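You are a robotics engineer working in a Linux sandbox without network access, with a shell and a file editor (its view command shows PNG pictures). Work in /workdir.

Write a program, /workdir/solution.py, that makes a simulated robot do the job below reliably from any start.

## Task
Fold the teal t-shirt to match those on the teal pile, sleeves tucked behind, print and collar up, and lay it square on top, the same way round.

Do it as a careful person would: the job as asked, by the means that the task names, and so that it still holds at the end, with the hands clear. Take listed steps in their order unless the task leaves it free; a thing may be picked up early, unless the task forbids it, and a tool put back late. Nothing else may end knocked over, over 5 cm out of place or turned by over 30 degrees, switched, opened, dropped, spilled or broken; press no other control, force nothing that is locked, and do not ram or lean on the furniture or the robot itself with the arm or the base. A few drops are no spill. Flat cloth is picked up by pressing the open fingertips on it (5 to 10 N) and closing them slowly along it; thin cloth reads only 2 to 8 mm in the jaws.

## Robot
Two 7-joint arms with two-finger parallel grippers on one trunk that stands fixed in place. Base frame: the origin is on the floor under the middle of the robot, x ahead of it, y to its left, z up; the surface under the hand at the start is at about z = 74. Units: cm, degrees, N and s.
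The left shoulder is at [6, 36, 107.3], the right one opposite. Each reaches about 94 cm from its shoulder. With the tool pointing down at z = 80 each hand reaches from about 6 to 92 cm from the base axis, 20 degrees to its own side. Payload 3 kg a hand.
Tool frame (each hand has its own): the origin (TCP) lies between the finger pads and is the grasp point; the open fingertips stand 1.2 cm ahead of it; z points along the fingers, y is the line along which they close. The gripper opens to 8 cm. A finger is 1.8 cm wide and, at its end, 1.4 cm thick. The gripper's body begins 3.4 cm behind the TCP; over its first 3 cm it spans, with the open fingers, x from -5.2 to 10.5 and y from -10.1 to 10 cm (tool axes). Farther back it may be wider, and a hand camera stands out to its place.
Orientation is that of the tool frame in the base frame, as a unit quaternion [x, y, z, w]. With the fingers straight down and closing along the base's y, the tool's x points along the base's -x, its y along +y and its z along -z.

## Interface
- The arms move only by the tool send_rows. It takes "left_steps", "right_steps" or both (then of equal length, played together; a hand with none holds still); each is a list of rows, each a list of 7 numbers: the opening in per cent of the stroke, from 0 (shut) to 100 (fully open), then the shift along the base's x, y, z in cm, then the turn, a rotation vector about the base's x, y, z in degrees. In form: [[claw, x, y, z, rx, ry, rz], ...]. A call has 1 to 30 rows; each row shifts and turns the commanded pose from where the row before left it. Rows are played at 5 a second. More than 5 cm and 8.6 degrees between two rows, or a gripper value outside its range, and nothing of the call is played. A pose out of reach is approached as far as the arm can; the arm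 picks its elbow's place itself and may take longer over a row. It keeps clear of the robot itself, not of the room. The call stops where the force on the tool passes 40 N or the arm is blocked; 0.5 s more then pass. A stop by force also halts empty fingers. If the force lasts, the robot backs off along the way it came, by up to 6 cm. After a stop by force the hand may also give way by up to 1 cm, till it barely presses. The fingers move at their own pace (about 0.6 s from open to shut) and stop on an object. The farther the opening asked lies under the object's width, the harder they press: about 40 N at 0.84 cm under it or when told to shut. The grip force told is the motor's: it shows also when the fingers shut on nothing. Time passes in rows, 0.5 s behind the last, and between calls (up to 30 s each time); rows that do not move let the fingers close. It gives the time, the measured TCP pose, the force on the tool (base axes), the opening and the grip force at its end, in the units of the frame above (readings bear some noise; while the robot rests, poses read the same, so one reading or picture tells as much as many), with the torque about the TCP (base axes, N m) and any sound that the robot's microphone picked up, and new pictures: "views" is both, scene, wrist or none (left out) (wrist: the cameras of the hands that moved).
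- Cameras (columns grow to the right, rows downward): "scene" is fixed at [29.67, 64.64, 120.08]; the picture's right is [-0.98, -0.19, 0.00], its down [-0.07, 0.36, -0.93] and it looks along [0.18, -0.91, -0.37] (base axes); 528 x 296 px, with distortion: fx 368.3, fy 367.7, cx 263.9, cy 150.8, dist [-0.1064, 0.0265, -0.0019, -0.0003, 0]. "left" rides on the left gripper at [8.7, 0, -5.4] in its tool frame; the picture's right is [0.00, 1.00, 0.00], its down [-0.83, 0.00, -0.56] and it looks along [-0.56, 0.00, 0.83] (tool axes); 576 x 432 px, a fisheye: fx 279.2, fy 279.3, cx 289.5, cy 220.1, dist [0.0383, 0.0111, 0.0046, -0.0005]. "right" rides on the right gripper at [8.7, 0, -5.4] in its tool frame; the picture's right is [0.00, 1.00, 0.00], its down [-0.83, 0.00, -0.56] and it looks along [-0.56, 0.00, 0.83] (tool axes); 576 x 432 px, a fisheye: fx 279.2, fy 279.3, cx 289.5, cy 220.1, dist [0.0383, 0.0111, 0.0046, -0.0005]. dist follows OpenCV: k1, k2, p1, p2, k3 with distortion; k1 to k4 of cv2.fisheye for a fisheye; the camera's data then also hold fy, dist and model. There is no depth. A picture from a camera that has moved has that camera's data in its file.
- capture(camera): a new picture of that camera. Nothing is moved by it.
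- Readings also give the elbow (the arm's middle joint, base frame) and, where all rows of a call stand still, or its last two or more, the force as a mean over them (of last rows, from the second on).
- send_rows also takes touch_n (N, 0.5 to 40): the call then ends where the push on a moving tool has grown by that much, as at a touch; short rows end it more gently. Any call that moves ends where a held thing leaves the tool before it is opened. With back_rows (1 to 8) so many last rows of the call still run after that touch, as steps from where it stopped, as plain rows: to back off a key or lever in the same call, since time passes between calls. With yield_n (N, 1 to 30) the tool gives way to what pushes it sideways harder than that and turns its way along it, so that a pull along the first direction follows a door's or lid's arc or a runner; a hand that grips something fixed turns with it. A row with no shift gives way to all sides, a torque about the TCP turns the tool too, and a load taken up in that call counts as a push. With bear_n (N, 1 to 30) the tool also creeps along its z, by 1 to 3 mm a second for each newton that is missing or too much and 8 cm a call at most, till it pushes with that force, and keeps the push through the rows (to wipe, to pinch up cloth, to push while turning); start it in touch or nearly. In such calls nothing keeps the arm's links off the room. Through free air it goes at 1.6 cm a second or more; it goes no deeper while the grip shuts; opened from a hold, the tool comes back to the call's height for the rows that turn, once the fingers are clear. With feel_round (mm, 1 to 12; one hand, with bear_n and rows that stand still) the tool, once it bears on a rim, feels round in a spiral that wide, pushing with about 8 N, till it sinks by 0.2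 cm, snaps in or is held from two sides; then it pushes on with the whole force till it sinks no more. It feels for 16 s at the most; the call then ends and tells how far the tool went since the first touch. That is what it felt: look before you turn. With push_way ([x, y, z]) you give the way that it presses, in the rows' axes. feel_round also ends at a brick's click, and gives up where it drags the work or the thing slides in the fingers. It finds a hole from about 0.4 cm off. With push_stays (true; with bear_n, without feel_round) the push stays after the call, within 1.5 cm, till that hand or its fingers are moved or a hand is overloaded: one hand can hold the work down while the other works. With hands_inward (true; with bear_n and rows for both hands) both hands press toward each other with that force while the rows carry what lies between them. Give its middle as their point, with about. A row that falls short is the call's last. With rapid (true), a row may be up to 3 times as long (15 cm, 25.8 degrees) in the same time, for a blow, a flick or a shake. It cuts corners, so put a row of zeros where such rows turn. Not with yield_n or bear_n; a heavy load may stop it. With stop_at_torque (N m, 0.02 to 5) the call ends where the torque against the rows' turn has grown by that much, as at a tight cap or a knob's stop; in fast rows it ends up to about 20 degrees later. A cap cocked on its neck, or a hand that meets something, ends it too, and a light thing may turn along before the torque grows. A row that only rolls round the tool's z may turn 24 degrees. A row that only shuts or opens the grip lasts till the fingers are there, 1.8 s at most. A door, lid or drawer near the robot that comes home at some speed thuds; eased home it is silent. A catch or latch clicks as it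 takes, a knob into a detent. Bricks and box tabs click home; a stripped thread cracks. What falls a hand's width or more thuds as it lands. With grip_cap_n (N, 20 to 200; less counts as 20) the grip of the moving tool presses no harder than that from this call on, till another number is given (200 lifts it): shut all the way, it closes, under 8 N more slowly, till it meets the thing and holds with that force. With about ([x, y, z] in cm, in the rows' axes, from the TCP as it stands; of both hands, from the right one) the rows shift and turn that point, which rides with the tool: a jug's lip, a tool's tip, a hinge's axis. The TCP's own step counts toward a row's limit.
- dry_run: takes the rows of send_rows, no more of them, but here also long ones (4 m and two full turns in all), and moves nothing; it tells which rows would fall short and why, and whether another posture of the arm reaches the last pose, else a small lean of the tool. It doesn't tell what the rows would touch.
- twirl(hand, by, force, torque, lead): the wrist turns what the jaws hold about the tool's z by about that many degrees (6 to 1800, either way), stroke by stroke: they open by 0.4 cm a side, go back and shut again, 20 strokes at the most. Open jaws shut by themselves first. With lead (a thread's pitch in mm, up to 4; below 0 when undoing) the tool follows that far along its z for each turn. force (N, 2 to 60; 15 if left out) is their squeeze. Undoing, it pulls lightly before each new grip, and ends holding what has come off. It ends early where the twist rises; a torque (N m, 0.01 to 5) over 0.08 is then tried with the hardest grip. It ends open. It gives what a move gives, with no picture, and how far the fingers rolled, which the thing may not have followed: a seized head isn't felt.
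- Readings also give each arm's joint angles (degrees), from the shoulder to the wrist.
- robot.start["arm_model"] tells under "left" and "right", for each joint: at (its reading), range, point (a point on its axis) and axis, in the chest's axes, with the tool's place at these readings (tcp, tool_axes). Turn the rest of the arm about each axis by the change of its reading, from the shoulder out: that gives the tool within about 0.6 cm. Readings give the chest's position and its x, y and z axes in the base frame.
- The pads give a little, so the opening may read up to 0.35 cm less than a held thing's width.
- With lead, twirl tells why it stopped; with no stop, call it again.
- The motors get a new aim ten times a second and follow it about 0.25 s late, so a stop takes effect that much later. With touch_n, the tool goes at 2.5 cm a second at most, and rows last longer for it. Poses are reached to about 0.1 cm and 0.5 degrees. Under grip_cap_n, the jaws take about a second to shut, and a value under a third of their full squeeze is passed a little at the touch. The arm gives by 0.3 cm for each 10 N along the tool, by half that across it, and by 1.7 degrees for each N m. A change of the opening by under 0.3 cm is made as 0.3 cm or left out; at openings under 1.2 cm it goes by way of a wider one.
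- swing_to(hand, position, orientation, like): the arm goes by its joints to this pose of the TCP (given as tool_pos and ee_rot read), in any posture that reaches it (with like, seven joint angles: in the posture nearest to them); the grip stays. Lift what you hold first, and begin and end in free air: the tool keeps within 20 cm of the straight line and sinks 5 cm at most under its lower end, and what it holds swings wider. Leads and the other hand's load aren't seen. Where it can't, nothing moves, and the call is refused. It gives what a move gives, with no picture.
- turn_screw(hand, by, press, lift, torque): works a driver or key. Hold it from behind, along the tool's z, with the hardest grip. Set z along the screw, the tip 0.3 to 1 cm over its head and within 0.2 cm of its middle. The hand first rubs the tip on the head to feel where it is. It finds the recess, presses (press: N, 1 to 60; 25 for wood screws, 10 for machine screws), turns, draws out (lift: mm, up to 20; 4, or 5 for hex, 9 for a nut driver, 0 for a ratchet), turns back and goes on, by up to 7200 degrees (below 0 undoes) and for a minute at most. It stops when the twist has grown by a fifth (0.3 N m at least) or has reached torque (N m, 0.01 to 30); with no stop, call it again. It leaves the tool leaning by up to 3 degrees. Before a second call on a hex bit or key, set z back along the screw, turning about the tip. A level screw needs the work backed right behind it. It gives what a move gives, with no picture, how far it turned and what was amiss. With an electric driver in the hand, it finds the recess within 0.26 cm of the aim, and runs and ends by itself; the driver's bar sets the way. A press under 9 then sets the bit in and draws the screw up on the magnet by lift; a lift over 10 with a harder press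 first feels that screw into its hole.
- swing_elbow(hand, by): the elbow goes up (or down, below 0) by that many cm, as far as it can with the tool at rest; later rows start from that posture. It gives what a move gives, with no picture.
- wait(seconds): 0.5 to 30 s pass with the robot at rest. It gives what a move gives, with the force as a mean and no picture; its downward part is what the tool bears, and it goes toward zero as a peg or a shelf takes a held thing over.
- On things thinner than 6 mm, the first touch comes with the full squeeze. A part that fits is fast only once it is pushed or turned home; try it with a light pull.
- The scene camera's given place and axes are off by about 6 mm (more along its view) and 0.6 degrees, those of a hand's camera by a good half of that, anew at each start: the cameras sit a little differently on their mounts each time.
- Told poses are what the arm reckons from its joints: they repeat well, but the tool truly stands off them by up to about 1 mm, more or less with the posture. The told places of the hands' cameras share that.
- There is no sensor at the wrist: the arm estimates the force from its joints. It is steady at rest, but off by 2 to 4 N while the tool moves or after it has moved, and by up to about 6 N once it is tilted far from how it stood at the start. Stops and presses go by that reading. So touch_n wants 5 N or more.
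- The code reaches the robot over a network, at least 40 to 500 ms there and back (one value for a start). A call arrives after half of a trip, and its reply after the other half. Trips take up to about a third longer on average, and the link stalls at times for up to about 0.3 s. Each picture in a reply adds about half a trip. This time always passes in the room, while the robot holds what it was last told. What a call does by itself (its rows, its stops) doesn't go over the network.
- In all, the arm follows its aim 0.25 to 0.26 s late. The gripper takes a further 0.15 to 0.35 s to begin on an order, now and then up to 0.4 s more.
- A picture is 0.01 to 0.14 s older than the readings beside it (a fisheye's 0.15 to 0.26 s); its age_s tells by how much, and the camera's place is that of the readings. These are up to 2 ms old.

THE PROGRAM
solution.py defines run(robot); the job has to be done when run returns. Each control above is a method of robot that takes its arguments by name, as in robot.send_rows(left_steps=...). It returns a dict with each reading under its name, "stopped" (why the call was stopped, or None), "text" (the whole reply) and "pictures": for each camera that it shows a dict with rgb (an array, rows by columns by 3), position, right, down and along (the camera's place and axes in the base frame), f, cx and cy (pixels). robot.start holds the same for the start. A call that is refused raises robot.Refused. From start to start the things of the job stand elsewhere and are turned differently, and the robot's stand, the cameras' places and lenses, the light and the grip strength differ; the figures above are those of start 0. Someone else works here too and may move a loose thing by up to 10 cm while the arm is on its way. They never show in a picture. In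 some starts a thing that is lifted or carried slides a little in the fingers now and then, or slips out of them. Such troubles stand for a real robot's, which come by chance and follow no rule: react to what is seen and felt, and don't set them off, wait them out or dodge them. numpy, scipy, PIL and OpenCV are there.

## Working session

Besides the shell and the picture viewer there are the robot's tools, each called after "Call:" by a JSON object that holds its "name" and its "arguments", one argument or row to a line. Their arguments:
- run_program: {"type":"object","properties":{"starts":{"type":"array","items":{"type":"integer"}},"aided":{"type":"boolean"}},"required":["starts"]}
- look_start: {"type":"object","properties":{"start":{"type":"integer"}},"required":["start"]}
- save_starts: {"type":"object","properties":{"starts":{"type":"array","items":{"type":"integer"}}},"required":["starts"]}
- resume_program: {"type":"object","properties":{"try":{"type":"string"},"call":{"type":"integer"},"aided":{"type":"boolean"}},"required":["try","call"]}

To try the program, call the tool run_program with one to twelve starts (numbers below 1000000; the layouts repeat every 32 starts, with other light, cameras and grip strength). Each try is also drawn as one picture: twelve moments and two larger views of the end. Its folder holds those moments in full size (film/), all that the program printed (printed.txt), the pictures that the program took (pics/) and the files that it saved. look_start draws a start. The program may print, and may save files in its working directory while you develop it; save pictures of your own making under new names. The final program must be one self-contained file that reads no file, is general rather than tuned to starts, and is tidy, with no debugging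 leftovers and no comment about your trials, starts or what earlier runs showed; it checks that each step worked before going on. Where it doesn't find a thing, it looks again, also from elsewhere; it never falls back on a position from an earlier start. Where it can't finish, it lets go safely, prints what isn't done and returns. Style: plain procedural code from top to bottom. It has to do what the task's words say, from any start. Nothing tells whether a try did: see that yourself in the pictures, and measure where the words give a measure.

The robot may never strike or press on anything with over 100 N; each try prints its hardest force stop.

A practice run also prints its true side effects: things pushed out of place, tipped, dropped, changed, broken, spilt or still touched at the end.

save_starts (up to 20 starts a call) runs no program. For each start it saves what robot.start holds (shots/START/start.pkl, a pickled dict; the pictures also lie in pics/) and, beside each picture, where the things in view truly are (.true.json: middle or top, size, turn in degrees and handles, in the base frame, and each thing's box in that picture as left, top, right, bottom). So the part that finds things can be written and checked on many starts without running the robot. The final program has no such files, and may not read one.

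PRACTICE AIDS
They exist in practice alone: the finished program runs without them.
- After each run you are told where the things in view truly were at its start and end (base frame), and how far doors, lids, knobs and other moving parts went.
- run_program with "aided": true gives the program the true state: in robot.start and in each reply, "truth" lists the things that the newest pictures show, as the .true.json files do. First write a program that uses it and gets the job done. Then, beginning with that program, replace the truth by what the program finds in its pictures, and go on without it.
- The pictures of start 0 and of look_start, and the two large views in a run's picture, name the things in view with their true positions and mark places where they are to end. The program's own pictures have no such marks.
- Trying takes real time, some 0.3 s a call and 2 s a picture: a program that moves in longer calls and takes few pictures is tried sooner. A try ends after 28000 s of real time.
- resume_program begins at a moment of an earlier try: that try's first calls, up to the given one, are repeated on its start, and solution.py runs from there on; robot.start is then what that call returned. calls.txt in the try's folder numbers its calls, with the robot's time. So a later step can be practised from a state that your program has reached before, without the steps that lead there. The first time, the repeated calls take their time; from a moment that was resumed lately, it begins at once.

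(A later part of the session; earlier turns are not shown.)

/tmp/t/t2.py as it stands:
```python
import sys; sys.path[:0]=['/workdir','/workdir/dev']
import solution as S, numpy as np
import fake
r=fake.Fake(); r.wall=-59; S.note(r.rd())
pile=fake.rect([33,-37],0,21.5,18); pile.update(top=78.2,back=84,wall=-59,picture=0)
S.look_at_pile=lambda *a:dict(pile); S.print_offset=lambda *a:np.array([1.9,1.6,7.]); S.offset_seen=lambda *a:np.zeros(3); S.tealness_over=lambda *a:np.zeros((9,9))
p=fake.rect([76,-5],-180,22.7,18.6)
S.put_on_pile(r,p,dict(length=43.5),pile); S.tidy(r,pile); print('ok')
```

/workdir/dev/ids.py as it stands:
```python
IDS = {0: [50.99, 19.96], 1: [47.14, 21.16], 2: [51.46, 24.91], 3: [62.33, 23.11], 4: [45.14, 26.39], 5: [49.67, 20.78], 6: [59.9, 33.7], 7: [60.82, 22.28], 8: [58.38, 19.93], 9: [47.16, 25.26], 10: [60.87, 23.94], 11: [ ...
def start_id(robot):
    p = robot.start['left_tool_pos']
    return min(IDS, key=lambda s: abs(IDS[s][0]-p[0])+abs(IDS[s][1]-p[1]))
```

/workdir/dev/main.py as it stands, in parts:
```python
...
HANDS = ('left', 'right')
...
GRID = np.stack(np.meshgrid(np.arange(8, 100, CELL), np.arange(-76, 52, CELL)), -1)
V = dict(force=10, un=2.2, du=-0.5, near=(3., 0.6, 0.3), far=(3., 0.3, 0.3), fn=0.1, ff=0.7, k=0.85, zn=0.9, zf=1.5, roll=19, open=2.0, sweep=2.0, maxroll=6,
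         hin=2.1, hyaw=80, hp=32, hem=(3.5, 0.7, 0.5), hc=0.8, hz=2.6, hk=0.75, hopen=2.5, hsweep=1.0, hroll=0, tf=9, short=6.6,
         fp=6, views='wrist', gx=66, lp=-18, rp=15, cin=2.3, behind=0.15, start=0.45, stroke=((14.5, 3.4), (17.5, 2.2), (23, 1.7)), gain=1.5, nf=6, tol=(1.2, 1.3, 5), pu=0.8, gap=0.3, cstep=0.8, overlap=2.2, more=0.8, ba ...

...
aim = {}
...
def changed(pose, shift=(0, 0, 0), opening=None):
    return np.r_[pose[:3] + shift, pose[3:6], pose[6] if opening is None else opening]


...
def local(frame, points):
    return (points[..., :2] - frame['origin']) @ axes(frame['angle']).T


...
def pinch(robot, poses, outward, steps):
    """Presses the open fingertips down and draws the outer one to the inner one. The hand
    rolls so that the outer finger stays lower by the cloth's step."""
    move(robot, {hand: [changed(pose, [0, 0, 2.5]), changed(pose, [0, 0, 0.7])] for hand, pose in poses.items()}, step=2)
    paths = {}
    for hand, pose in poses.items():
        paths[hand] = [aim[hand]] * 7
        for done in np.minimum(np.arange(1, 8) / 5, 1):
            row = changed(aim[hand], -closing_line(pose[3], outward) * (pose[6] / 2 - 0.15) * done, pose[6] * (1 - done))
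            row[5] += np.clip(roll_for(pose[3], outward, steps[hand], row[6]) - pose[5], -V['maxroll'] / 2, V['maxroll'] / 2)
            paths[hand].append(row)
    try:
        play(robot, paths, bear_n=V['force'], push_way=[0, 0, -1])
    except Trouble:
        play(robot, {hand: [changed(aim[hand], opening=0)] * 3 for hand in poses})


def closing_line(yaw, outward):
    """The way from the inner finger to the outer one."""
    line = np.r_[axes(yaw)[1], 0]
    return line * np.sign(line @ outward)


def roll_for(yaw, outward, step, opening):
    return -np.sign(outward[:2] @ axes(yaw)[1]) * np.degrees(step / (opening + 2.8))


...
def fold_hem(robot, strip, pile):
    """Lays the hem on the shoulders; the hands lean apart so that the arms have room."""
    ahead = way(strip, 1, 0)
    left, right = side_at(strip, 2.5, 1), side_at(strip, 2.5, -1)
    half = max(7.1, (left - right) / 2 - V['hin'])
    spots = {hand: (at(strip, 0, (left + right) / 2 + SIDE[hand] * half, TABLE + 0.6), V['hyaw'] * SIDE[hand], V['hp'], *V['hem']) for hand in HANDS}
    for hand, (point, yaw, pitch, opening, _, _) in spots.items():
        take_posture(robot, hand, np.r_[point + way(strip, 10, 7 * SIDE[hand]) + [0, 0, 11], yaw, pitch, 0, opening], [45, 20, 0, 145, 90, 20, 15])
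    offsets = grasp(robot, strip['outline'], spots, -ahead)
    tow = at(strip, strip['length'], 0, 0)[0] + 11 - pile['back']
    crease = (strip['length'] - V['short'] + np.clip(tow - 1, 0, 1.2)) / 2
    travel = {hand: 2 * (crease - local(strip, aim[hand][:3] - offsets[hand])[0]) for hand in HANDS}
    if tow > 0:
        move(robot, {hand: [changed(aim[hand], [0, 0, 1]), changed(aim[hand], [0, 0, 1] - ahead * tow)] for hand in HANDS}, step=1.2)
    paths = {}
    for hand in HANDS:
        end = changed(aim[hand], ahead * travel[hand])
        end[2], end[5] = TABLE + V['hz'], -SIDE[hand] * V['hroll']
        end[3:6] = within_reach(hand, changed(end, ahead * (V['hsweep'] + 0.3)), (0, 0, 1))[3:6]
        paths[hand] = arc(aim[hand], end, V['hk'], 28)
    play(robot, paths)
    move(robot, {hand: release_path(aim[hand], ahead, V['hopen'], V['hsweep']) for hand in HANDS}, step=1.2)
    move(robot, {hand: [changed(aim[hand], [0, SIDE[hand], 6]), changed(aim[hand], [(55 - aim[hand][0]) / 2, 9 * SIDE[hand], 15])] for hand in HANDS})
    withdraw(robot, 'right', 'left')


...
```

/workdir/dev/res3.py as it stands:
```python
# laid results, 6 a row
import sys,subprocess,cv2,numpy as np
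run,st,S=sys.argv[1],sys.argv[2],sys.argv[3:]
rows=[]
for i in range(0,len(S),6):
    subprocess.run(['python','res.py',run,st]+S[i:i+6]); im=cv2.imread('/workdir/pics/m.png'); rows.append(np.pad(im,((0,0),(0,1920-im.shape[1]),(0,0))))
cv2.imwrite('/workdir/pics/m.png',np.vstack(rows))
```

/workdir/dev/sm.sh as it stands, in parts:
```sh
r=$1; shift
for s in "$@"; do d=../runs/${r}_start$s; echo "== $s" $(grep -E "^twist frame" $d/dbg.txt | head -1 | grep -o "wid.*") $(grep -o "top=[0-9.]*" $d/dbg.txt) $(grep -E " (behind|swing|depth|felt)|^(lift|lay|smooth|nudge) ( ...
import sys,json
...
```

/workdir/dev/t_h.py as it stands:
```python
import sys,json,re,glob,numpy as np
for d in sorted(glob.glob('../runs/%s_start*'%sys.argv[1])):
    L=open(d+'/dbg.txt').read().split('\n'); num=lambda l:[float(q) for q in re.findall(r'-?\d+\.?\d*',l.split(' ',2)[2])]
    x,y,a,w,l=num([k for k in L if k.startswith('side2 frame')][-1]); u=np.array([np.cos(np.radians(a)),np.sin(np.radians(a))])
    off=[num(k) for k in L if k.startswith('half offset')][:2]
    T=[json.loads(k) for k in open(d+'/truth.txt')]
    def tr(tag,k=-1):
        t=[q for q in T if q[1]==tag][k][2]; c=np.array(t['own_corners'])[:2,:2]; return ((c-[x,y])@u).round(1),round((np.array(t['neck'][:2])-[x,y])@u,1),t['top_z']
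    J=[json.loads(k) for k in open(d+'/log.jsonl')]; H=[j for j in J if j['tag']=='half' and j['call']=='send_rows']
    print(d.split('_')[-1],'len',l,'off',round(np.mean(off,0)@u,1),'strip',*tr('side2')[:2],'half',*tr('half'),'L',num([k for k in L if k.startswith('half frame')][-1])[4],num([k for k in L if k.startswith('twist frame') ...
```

View /workdir/pics/m.png

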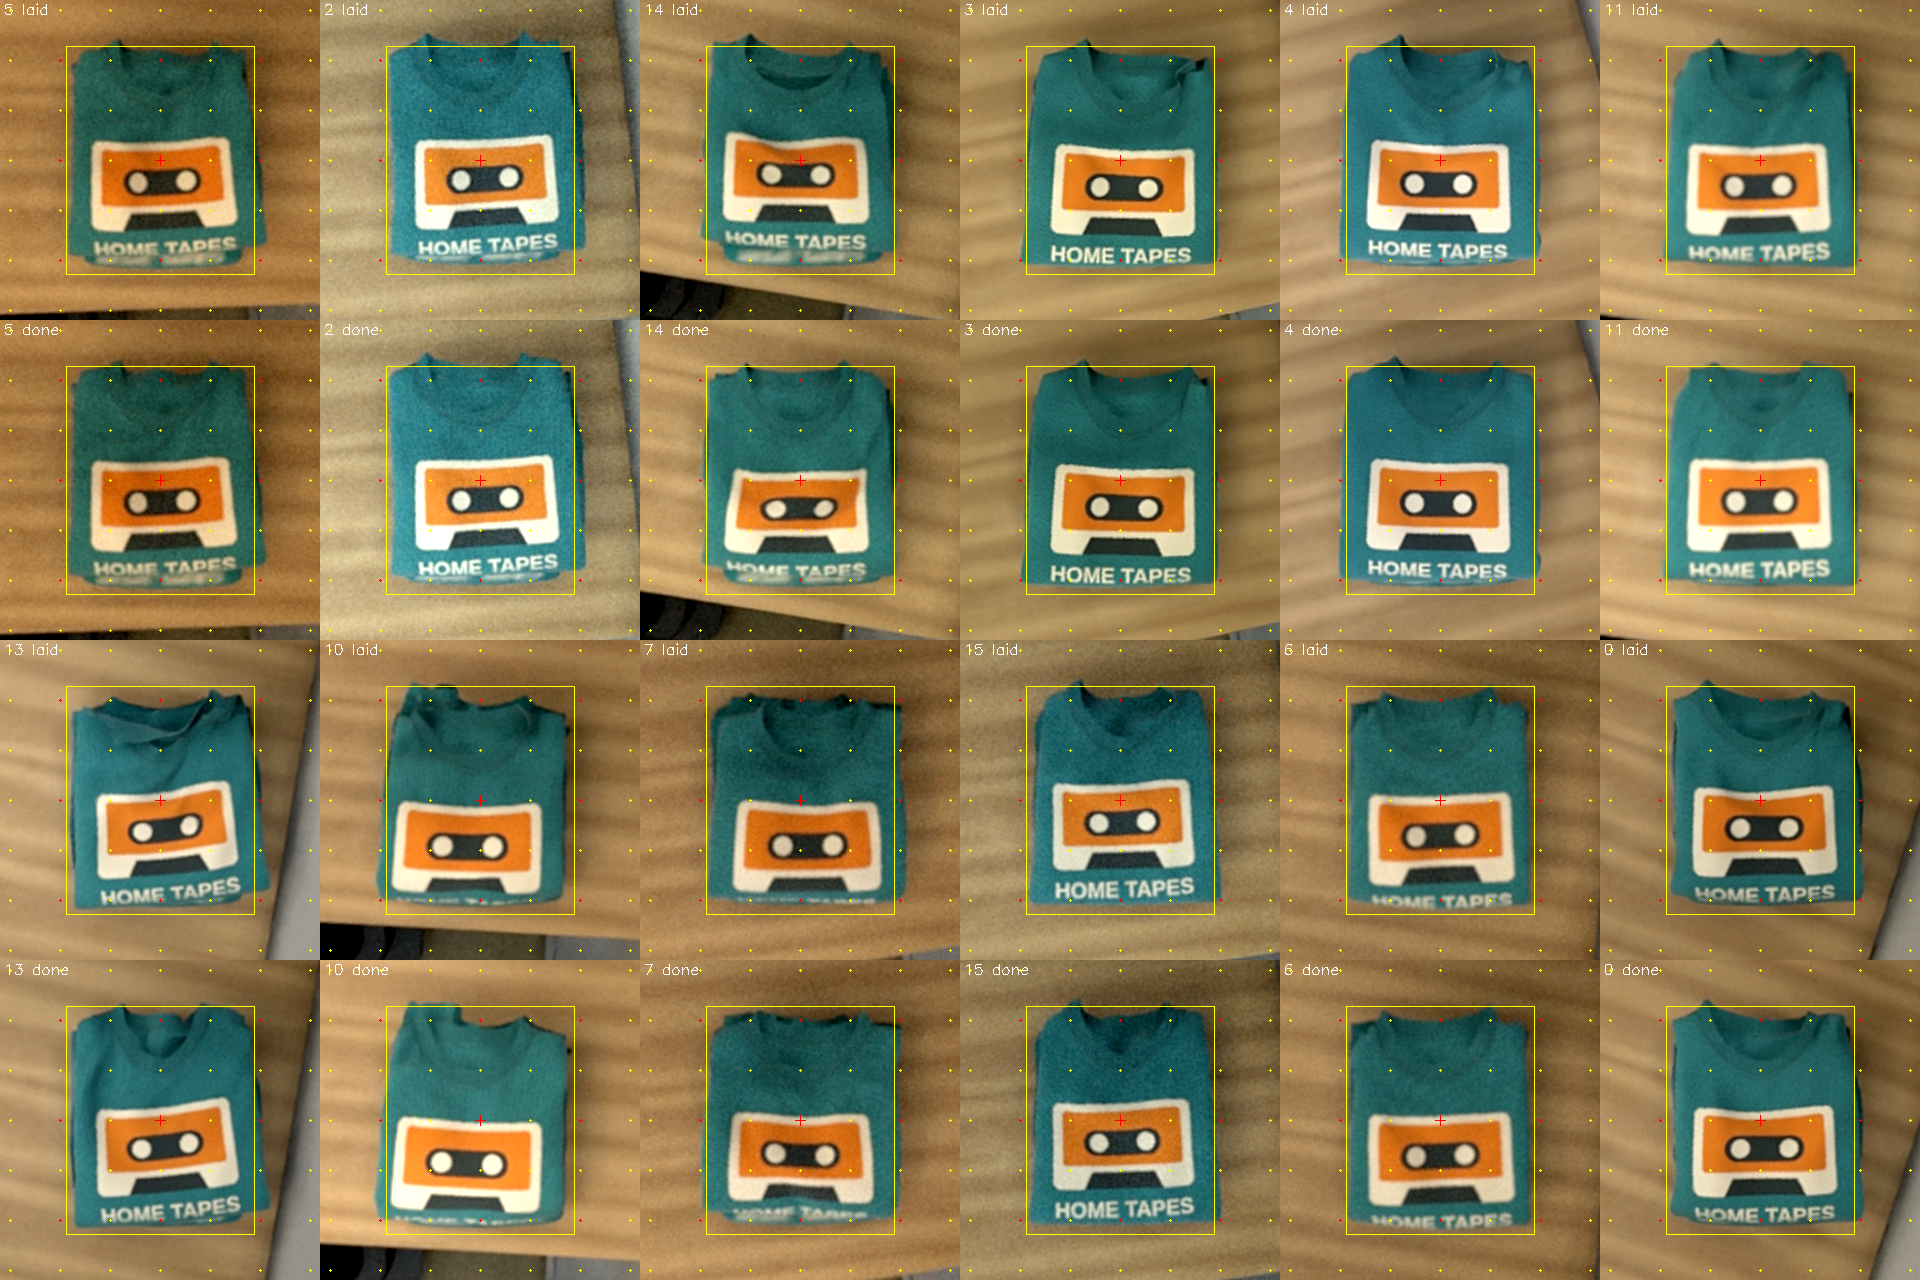

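View /workdir/pics/m2.png

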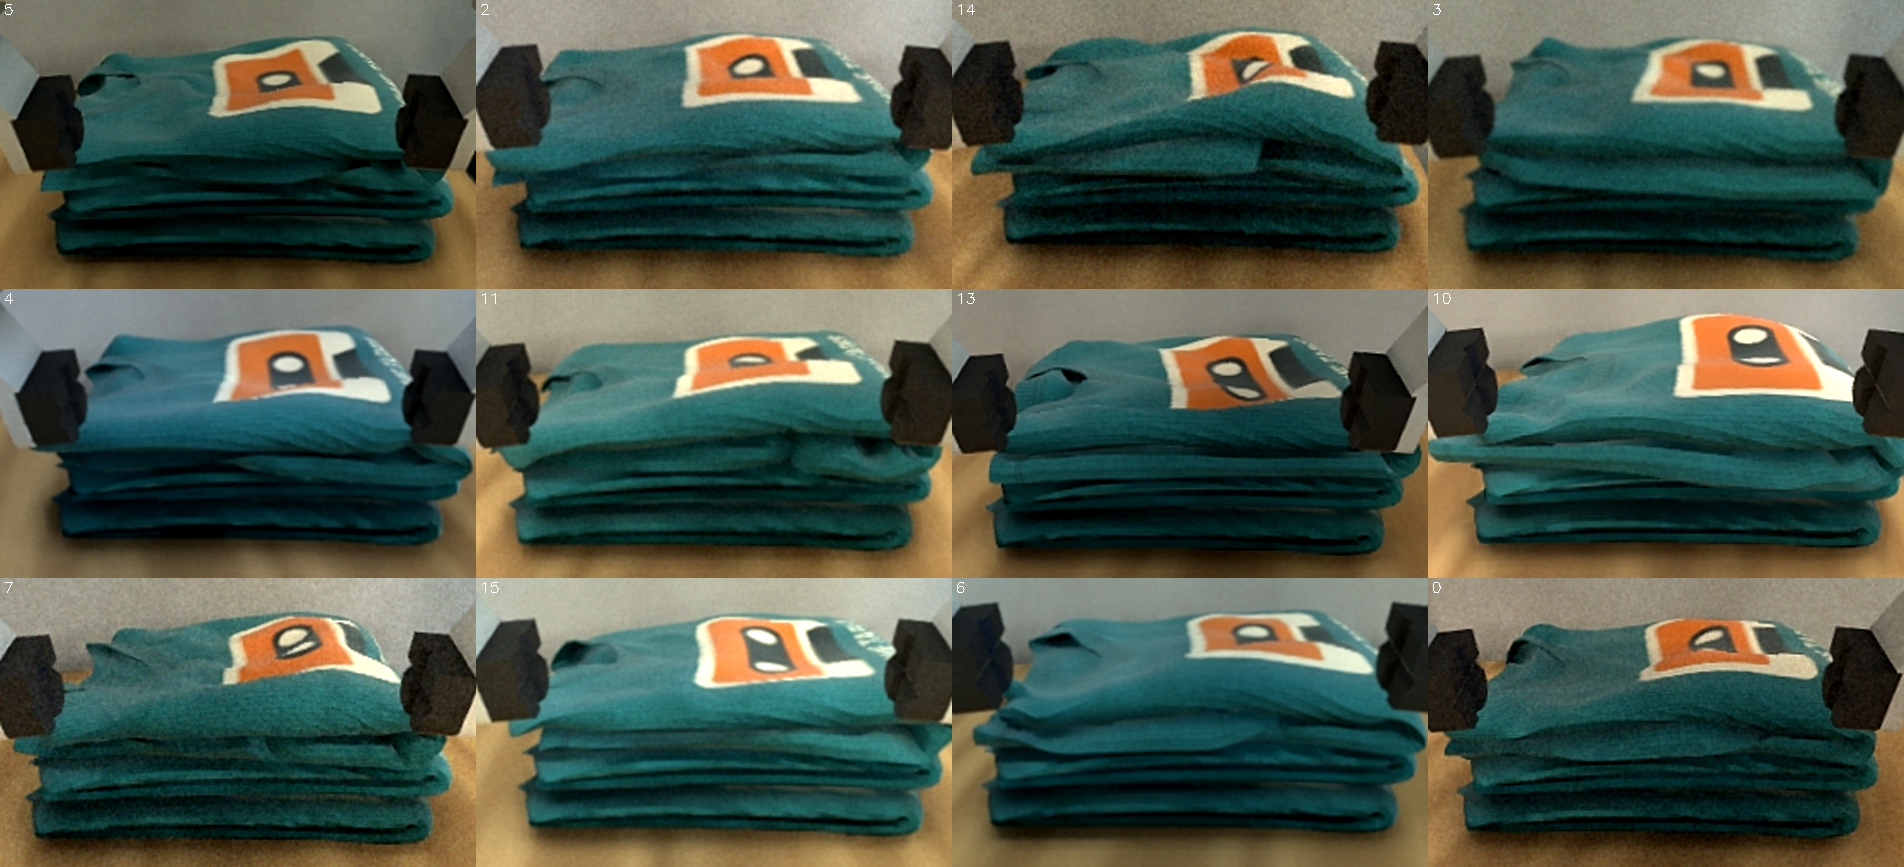

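```bash
cd /workdir/dev; for r in 020 021; do python t_h.py $r | sed 's/np.float64//g'; done; grep -H "half pinch" ../runs/02[01]_start*/dbg.txt | sed 's/..\/runs\///; s/\/dbg.txt:half pinch//' | column -c 200; python res3.py 021 side2,half,twist 10 7 6 13 15 5
```

```text
start1 len 43.4 off -0.3 strip [0.2 0.4] 42.6 half [34.7 34.5] 38.4 77.7 L 23.1 23.7 hand [2.2, -2.3, 30.4, 31.8]  endz 81.8
start11 len 43.7 off 0.2 strip [0.5 0.8] 43.0 half [38.6 38.8] 42.6 78.3 L 23.2 24.1 hand [2.7, 2.7, 34.8, 36.2]  endz 83.2
start12 len 43.3 off 0.8 strip [1.6 1.1] 43.7 half [39.2 40.2] 43.2 77.4 L 22.8 23.4 hand [3.3, 35.1, 36.5]  endz 81.9
start13 len 43.3 off -0.0 strip [0.1 0.7] 42.9 half [39.1 38.1] 42.5 77.7 L 23.1 23.9 hand [2.4, 34.3, 35.6]  endz 82.6
start14 len 44.0 off 0.3 strip [0.2 1.1] 43.0 half [39.6 39.1] 42.7 78.0 L 23.5 24.4 hand [2.8, 35.2, 36.5]  endz 82.2
start15 len 43.7 off 0.1 strip [0.3 1.2] 42.9 half [39.8 37.8] 42.5 78.2 L 22.4 23.7 hand [2.6, 2.0, 34.2, 35.4]  endz 81.7
start2 len 44.0 off 0.1 strip [0.1 0.7] 42.9 half [37.8 36.5] 40.7 77.7 L 23.4 24.2 hand [2.4, -0.2, 33.3, 34.5]  endz 82.7
start3 len 43.8 off 0.3 strip [0.4 0.5] 43.2 half [39.4 38.6] 42.5 78.3 L 22.7 23.9 hand [2.8, 1.8, 34.3, 35.7]  endz 82.6
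start4 len 43.2 off -0.6 strip [0.2 0.1] 42.3 half [38.7 38.7] 41.3 78.3 L 21.9 23.2 hand [0.8, 0.8, 0.8, 34.4, 35.7] stop endz 81.4
start5 len 42.9 off -0.3 strip [-0.1  0.4] 42.4 half [36.6 36.3] 40.5 78.2 L 23.3 23.7 hand [2.3, -0.0, 32.8, 34.0]  endz 81.7
start7 len 43.6 off -0.2 strip [0.7 1.1] 43.1 half [37.1 36.9] 41.3 78.4 L 23.3 24.3 hand [2.4, 0.3, 33.3, 34.6]  endz 82.3
start8 len 43.2 off -0.7 strip [-0.1  0.5] 42.3 half [36.5 35.4] 41.0 77.5 L 23.7 24.6 hand [1.7, 0.1, 32.3, 33.6]  endz 81.6
start0 len 43.8 off -0.3 strip [0.2 0.6] 42.7 half [39.3 38.3] 42.0 78.0 L 23.1 24.1 hand [2.3, 34.8, 36.1]  endz 81.7
start10 len 44.4 off 0.1 strip [-0.   0.6] 42.8 half [41.9 39.4] 41.8 78.9 L 22.2 23.2 hand [2.5, 0.9, 34.2, 35.5]  endz 82.3
start11 len 43.6 off 0.2 strip [0.6 1. ] 42.9 half [38.4 38.4] 42.8 78.1 L 23.3 24.4 hand [2.8, 34.8, 36.1]  endz 82.0
start13 len 43.2 off -0.0 strip [0.3 0.7] 42.8 half [38.1 37.7] 42.6 77.6 L 23.4 24.2 hand [2.6, 34.1, 35.3]  endz 81.4
start14 len 44.0 off 0.3 strip [0.3 0.8] 43.0 half [38.8 38.8] 42.6 77.7 L 23.2 24.6 hand [2.8, 35.3, 36.6]  endz 81.9
start15 len 43.8 off 0.1 strip [0.2 0.7] 42.9 half [38.5 37.6] 42.5 78.5 L 23.5 24.7 hand [2.6, 2.0, 34.3, 35.6]  endz 81.5
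start2 len 43.8 off 0.1 strip [0.6 1. ] 42.9 half [37.8 37.5] 40.5 77.7 L 22.8 23.8 hand [2.5, -0.0, 33.3, 34.5]  endz 81.3
start3 len 43.7 off 0.2 strip [0.7 0.2] 43.0 half [37.8 38.8] 42.1 78.1 L 23.2 23.9 hand [2.7, 1.7, 34.1, 35.4]  endz 81.6
start4 len 43.5 off -0.5 strip [-0.   0.1] 42.6 half [38.8 37.1] 41.8 77.5 L 22.8 23.8 hand [1.9, 1.3, 33.1, 34.4]  endz 81.5
start5 len 42.9 off -0.3 strip [-0.  -0.2] 42.3 half [36.5 36.8] 40.6 77.5 L 22.9 23.9 hand [2.1, -0.1, 32.8, 34.0]  endz 81.8
start6 len 44.8 off 0.5 strip [0.7 1.3] 43.4 half [40.4 39.8] 42.9 77.6 L 23.2 23.9 hand [3.0, 36.4, 37.6]  endz 81.7
start7 len 43.4 off -0.1 strip [0.6 0.9] 42.8 half [38.4 37.9] 40.0 77.8 L 22.0 23.1 hand [1.3, 1.3, -1.1, 34.0, 35.2] stop endz 82.1bash: column: command not found
```

View /workdir/pics/m.png

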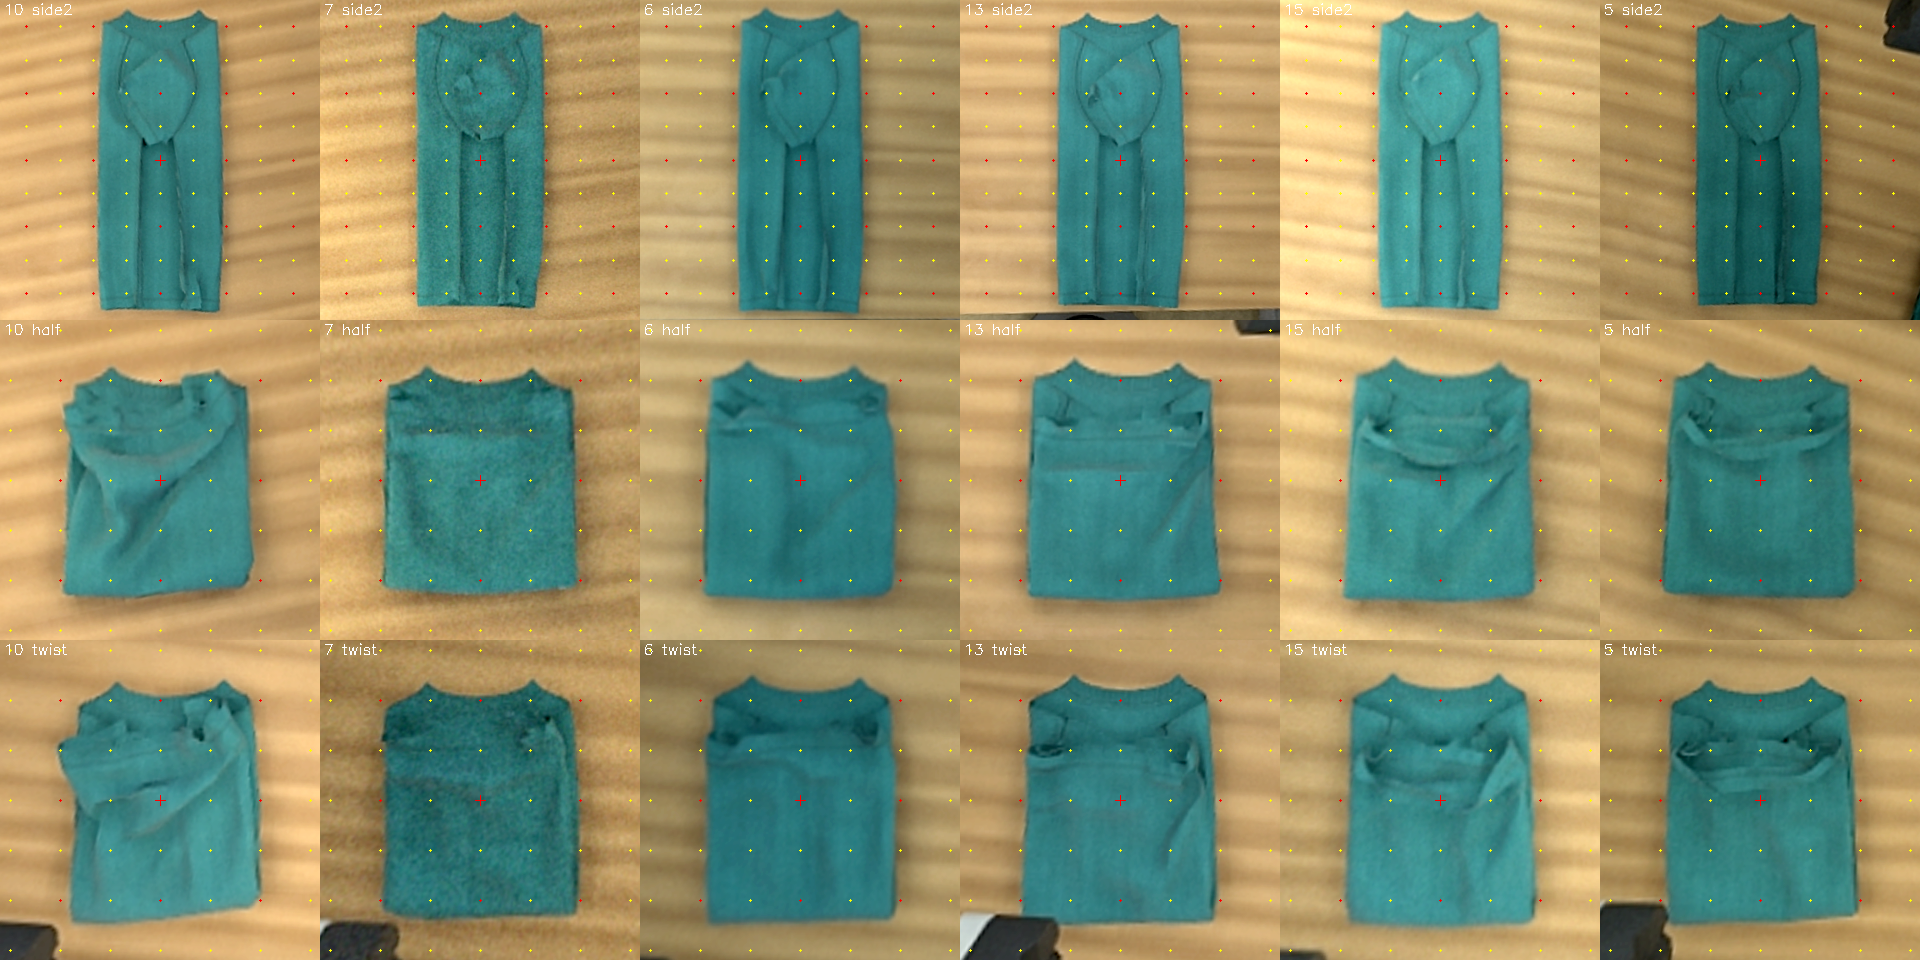

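```bash
cd /workdir/dev; python - <<'E'
import json,glob,numpy as np
for d in sorted(glob.glob('../runs/019_*')+glob.glob('../runs/02[01]_*')):
    J=[json.loads(l) for l in open(d+'/log.jsonl')]
    for k,j in enumerate(J):
        if j.get('stopped'):
            p=J[k-1]
            print(d[8:],j['tag'],j['stopped'][:110],'|',*['%s w%.2f>%.2f dz%.2f f%s'%(h[0],p[h+'_grip_width'],j[h+'_grip_width'],j[h+'_tool_pos'][2]-p[h+'_tool_pos'][2],np.round(j[h+'_wrist_force']).astype(int).tolist()) for h in('left','right')],round(j['time_s']-p['time_s'],1))
J=[json.loads(l) for l in open('../runs/021_start4/log.jsonl')]
print([j['text'] for j in J if j.get('stopped')][0])
print([j['text'] for j in J if j['tag']=='half' and 'bear_n' in j['kw']][0])
E
grep -H "half pinch" ../runs/02[01]_start*/dbg.txt | sed 's/..\/runs\///; s/\/dbg.txt:half pinch//' | paste - - -
```

```text
019_start14 lift stopped in row 10 (right hand): the force on the tool passed its limit at 40 N (the readings are from after th | l w5.79>2.31 dz-0.67 f[1, 1, 3] r w5.79>2.31 dz-0.84 f[0, 0, 3] 2.6
019_start4 half stopped in row 12 (left hand): the force on the tool passed its limit at 40 N (the readings are from after the | l w3.50>0.88 dz-0.57 f[-1, -1, 1] r w3.55>0.55 dz-0.42 f[-1, -1, 3] 3.2
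019_start8 half stopped in row 11 (left hand): the force on the tool passed its limit at 40 N (the readings are from after the | l w3.53>0.62 dz-0.52 f[1, 0, 2] r w3.53>0.70 dz-0.43 f[0, -1, 3] 2.7
020_start14 lift stopped in row 14 (right hand): the force on the tool passed its limit at 40 N (the readings are from after th | l w7.17>1.14 dz-0.66 f[0, 0, 4] r w7.17>3.54 dz-1.06 f[-2, 0, 2] 3.4
020_start2 lift stopped in row 10 (left hand): the force on the tool passed its limit at 40 N (the readings are from after the | l w7.00>2.74 dz-0.66 f[1, -2, 2] r w6.97>4.98 dz-0.84 f[1, 2, 3] 2.5
020_start4 half stopped in row 11 (left hand): the force on the tool passed its limit at 40 N (the readings are from after the | l w3.55>0.55 dz-0.51 f[-1, 1, 2] r w3.52>1.55 dz-0.53 f[-1, -1, 1] 2.9
020_start5 lift stopped in row 13 (left hand): the force on the tool passed its limit at 40 N (the readings are from after the | l w6.87>3.94 dz-0.86 f[0, -1, 3] r w6.83>3.91 dz-0.73 f[0, 1, 2] 3.3
020_start7 lift stopped in row 10 (left hand): the force on the tool passed its limit at 40 N (the readings are from after the | l w7.60>2.77 dz-0.88 f[0, 0, 3] r w7.60>6.17 dz-0.86 f[2, 1, 4] 2.6
020_start8 lift stopped in row 12 (left hand): the force on the tool passed its limit at 40 N (the readings are from after the | l w7.98>4.87 dz-0.69 f[1, 1, 1] r w7.98>4.00 dz-0.82 f[2, 1, 3] 3.1
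021_start0 lift stopped in row 12 (left hand): the force on the tool passed its limit at 40 N (the readings are from after the | l w6.80>3.86 dz-0.73 f[-1, 0, 3] r w6.86>3.02 dz-0.84 f[4, 0, 1] 2.9
021_start14 lift stopped in row 13 (left hand): the force on the tool passed its limit at 40 N (the readings are from after the | l w7.71>4.08 dz-0.80 f[1, 0, 4] r w7.71>1.17 dz-0.76 f[1, 0, 5] 3.1
021_start15 lift stopped in row 10 (left hand): the force on the tool passed its limit at 40 N (the readings are from after the | l w7.99>3.71 dz-0.73 f[4, 0, 4] r w7.99>3.71 dz-0.94 f[-1, 1, 5] 2.7
021_start3 lift stopped in row 13 (right hand): the force on the tool passed its limit at 40 N (the readings are from after th | l w6.71>3.78 dz-0.91 f[1, 0, 5] r w6.67>3.98 dz-0.82 f[2, -2, 3] 3.1
021_start4 lift stopped in row 12 (right hand): the force on the tool passed its limit at 45 N (the readings are from after th | l w6.55>3.35 dz-0.75 f[0, 1, 4] r w6.60>3.80 dz-0.96 f[0, -1, 2] 3.3
021_start7 half stopped in row 10 (left hand): the force on the tool passed its limit at 40 N (the readings are from after the | l w3.49>1.18 dz-0.65 f[-2, -1, 1] r w3.49>1.28 dz-0.51 f[1, 0, 4] 2.6
021_start7 lift stopped in row 10 (left hand): the force on the tool passed its limit at 40 N (the readings are from after the | l w5.29>1.91 dz-0.93 f[0, 2, 2] r w5.27>3.28 dz-0.89 f[-2, 2, 7] 2.5
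time_s: 140.9
left_tool_pos: [58.44, 4.59, 75.99]
left_ee_rot: [0.66, 0.733, -0.061, 0.156]
left_wrist_force: [-0.3, 1.4, 3.6]
left_wrist_torque: [-0.11, -0.13, 0.26]
left_grip_width: 3.35
left_grip_force: 1.2
left_joint angles: [11.7, 40.5, 18.0, 121.3, 5.7, 4.5, -65.6]
left_elbow: [31.41, 28.09, 126.21]
right_tool_pos: [59.86, -10.47, 75.92]
right_ee_rot: [0.677, 0.722, 0.133, -0.053]
right_wrist_force: [-0.5, -1.3, 2.3]
right_wrist_torque: [-0.01, -0.04, 0.1]
right_grip_width: 3.8
right_grip_force: 0.1
right_joint angles: [10.3, 38.3, 14.8, 121.7, 17.5, 10.0, 90.5]
right_elbow: [31.0, -29.3, 127.18]
left joints allow a turn about the tool's z of: [200.0, -70.0]
right joints allow a turn about the tool's z of: [60.0, -360.0]
chest position: [0.02, 0.0, 107.28]
chest axes: [[1.0, -0.0001, -0.0001], [0.0001, 1.0, 0.0], [0.0001, 0.0, 1.0]]
stops so far: 1, the hardest at 45 N
stopped in row 12 (right hand): the force on the tool passed its limit at 45 N (the readings are from after the stop); the commanded pose is now the measured one
time_s: 80.7
left_tool_pos: [41.38, 23.87, 75.75]
left_ee_rot: [-0.63, 0.724, -0.223, -0.171]
left_wrist_force: [-4.8, 1.7, 11.2]
left_mean force: [-4.66, 1.36, 10.92]
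left_wrist_torque: [-0.1, -0.21, 0.26]
left_grip_width: 0.5
left_grip_force: 5.5
left_joint angles: [37.0, 21.8, -22.0, 150.0, 95.1, 38.4, 7.6]
left_elbow: [22.91, 27.11, 133.81]
right_tool_pos: [37.03, 10.03, 75.8]
right_ee_rot: [0.63, 0.723, 0.228, -0.169]
right_wrist_force: [-2.7, -0.2, 8.5]
right_mean force: [-3.84, -1.58, 10.12]
right_wrist_torque: [0.04, -0.16, -0.06]
right_grip_width: 0.42
right_grip_force: 30.4
right_joint angles: [80.8, 36.8, -22.4, 123.9, 115.1, 26.1, 37.8]
right_elbow: [13.09, -11.82, 128.02]
left joints allow a turn about the tool's z of: [210.0, -110.0]
right joints allow a turn about the tool's z of: [160.0, -280.0]
chest position: [-0.04, -0.01, 107.28]
chest axes: [[1.0, 0.0, 0.0004], [0.0, 1.0, 0.0001], [-0.0004, -0.0001, 1.0]]
020_start1 l0.41 z74.72 r0.47 z74.80	020_start11 l0.78 z74.70 r0.35 z74.72	020_start12 l0.51 z74.78 r0.39 z74.76
020_start13 l0.35 z74.77 r0.35 z74.72	020_start14 l0.36 z74.79 r0.42 z74.76	020_start15 l0.54 z74.71 r0.68 z74.76
020_start2 l0.56 z74.73 r0.73 z74.75	020_start3 l0.66 z74.75 r0.75 z74.77	020_start4 l0.33 z74.77 r0.40 z74.82
020_start5 l0.58 z74.73 r0.61 z74.74	020_start7 l0.34 z74.68 r0.34 z74.78	020_start8 l0.34 z74.78 r0.31 z74.75
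021_start0 l0.37 z74.77 r0.39 z74.74	021_start10 l0.38 z74.69 r0.80 z74.77	021_start11 l0.70 z74.74 r0.32 z74.73
021_start13 l0.37 z74.79 r0.33 z74.74	021_start14 l0.60 z74.76 r0.84 z74.73	021_start15 l0.44 z74.76 r0.34 z74.74
021_start2 l0.34 z74.76 r0.36 z74.79	021_start3 l0.55 z74.77 r0.68 z74.80	021_start4 l0.50 z74.74 r0.42 z74.79
021_start5 l0.37 z74.75 r0.41 z74.81	021_start6 l0.29 z74.77 r0.62 z74.76	021_start7 l0.27 z74.74 r0.38 z74.83
```

```bash
cd /workdir/dev; cp main.py main_v7.py; python - <<'E'
s=open('main.py').read()
def rep(a,b):
    global s
    assert s.count(a)==1,a
    s=s.replace(a,b)
rep("""    paths = {}
    for hand, pose in poses.items():
        paths[hand] = [aim[hand]] * 7
        for done in np.minimum(np.arange(1, 8) / 5, 1):
            row = changed(aim[hand], -closing_line(pose[3], outward) * (pose[6] / 2 - 0.15) * done, pose[6] * (1 - done))
            row[5] += np.clip(roll_for(pose[3], outward, steps[hand], row[6]) - pose[5], -V['maxroll'] / 2, V['maxroll'] / 2)
""","""    count = max(5, round(max(pose[6] for pose in poses.values()) / V['rate']))
    paths = {}
    for hand, pose in poses.items():
        paths[hand] = [aim[hand]] * 7
        for k in range(1, count + 3):
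            shut, followed = min(k / count, 1), min((k - V['lag']) / count, 1)
            row = changed(aim[hand], -closing_line(pose[3], outward) * (pose[6] / 2 - 0.15) * followed, pose[6] * (1 - shut))
            row[5] += np.clip(roll_for(pose[3], outward, steps[hand], pose[6] * (1 - followed)) - pose[5], -3, 3)
""")
rep("maxroll=6","rate=0.65, lag=0")
rep("""    travel = {hand: 2 * (crease - local(strip, aim[hand][:3] - offsets[hand])[0]) for hand in HANDS}
""","""    held = {hand: local(strip, aim[hand][:3] - offsets[hand])[0] for hand in HANDS}
    travel = {hand: 2 * crease - u - max(2.4, u) for hand, u in held.items()}
""")
rep("start=0.45","start=0.1"); rep("cend=0.3","cend=0.0"); rep("pu=0.8","pu=0.4"); rep("tol=(1.2, 1.3, 5)","tol=(1.5, 1.3, 6.5)")
rep("stroke=((14.5, 3.4), (17.5, 2.2), (23, 1.7))","stroke=((15.3, 3.1), (17.5, 2.0), (23.3, 1.4))"); rep("short=6.6","short=6.7")
open('main.py','w').write(s)
E
cat > v.py <<'E'
VARIANTS = {}
for _s in (5, 7, 14, 4, 1, 9): VARIANTS[_s] = dict(lag=1)
for _s in (8, 10, 15, 12, 3, 2): VARIANTS[_s] = dict(lag=0)
E
cat main.py ids.py v.py hook.py > ../solution.py; cd /tmp/t; python t2.py
```

```text
ok
```

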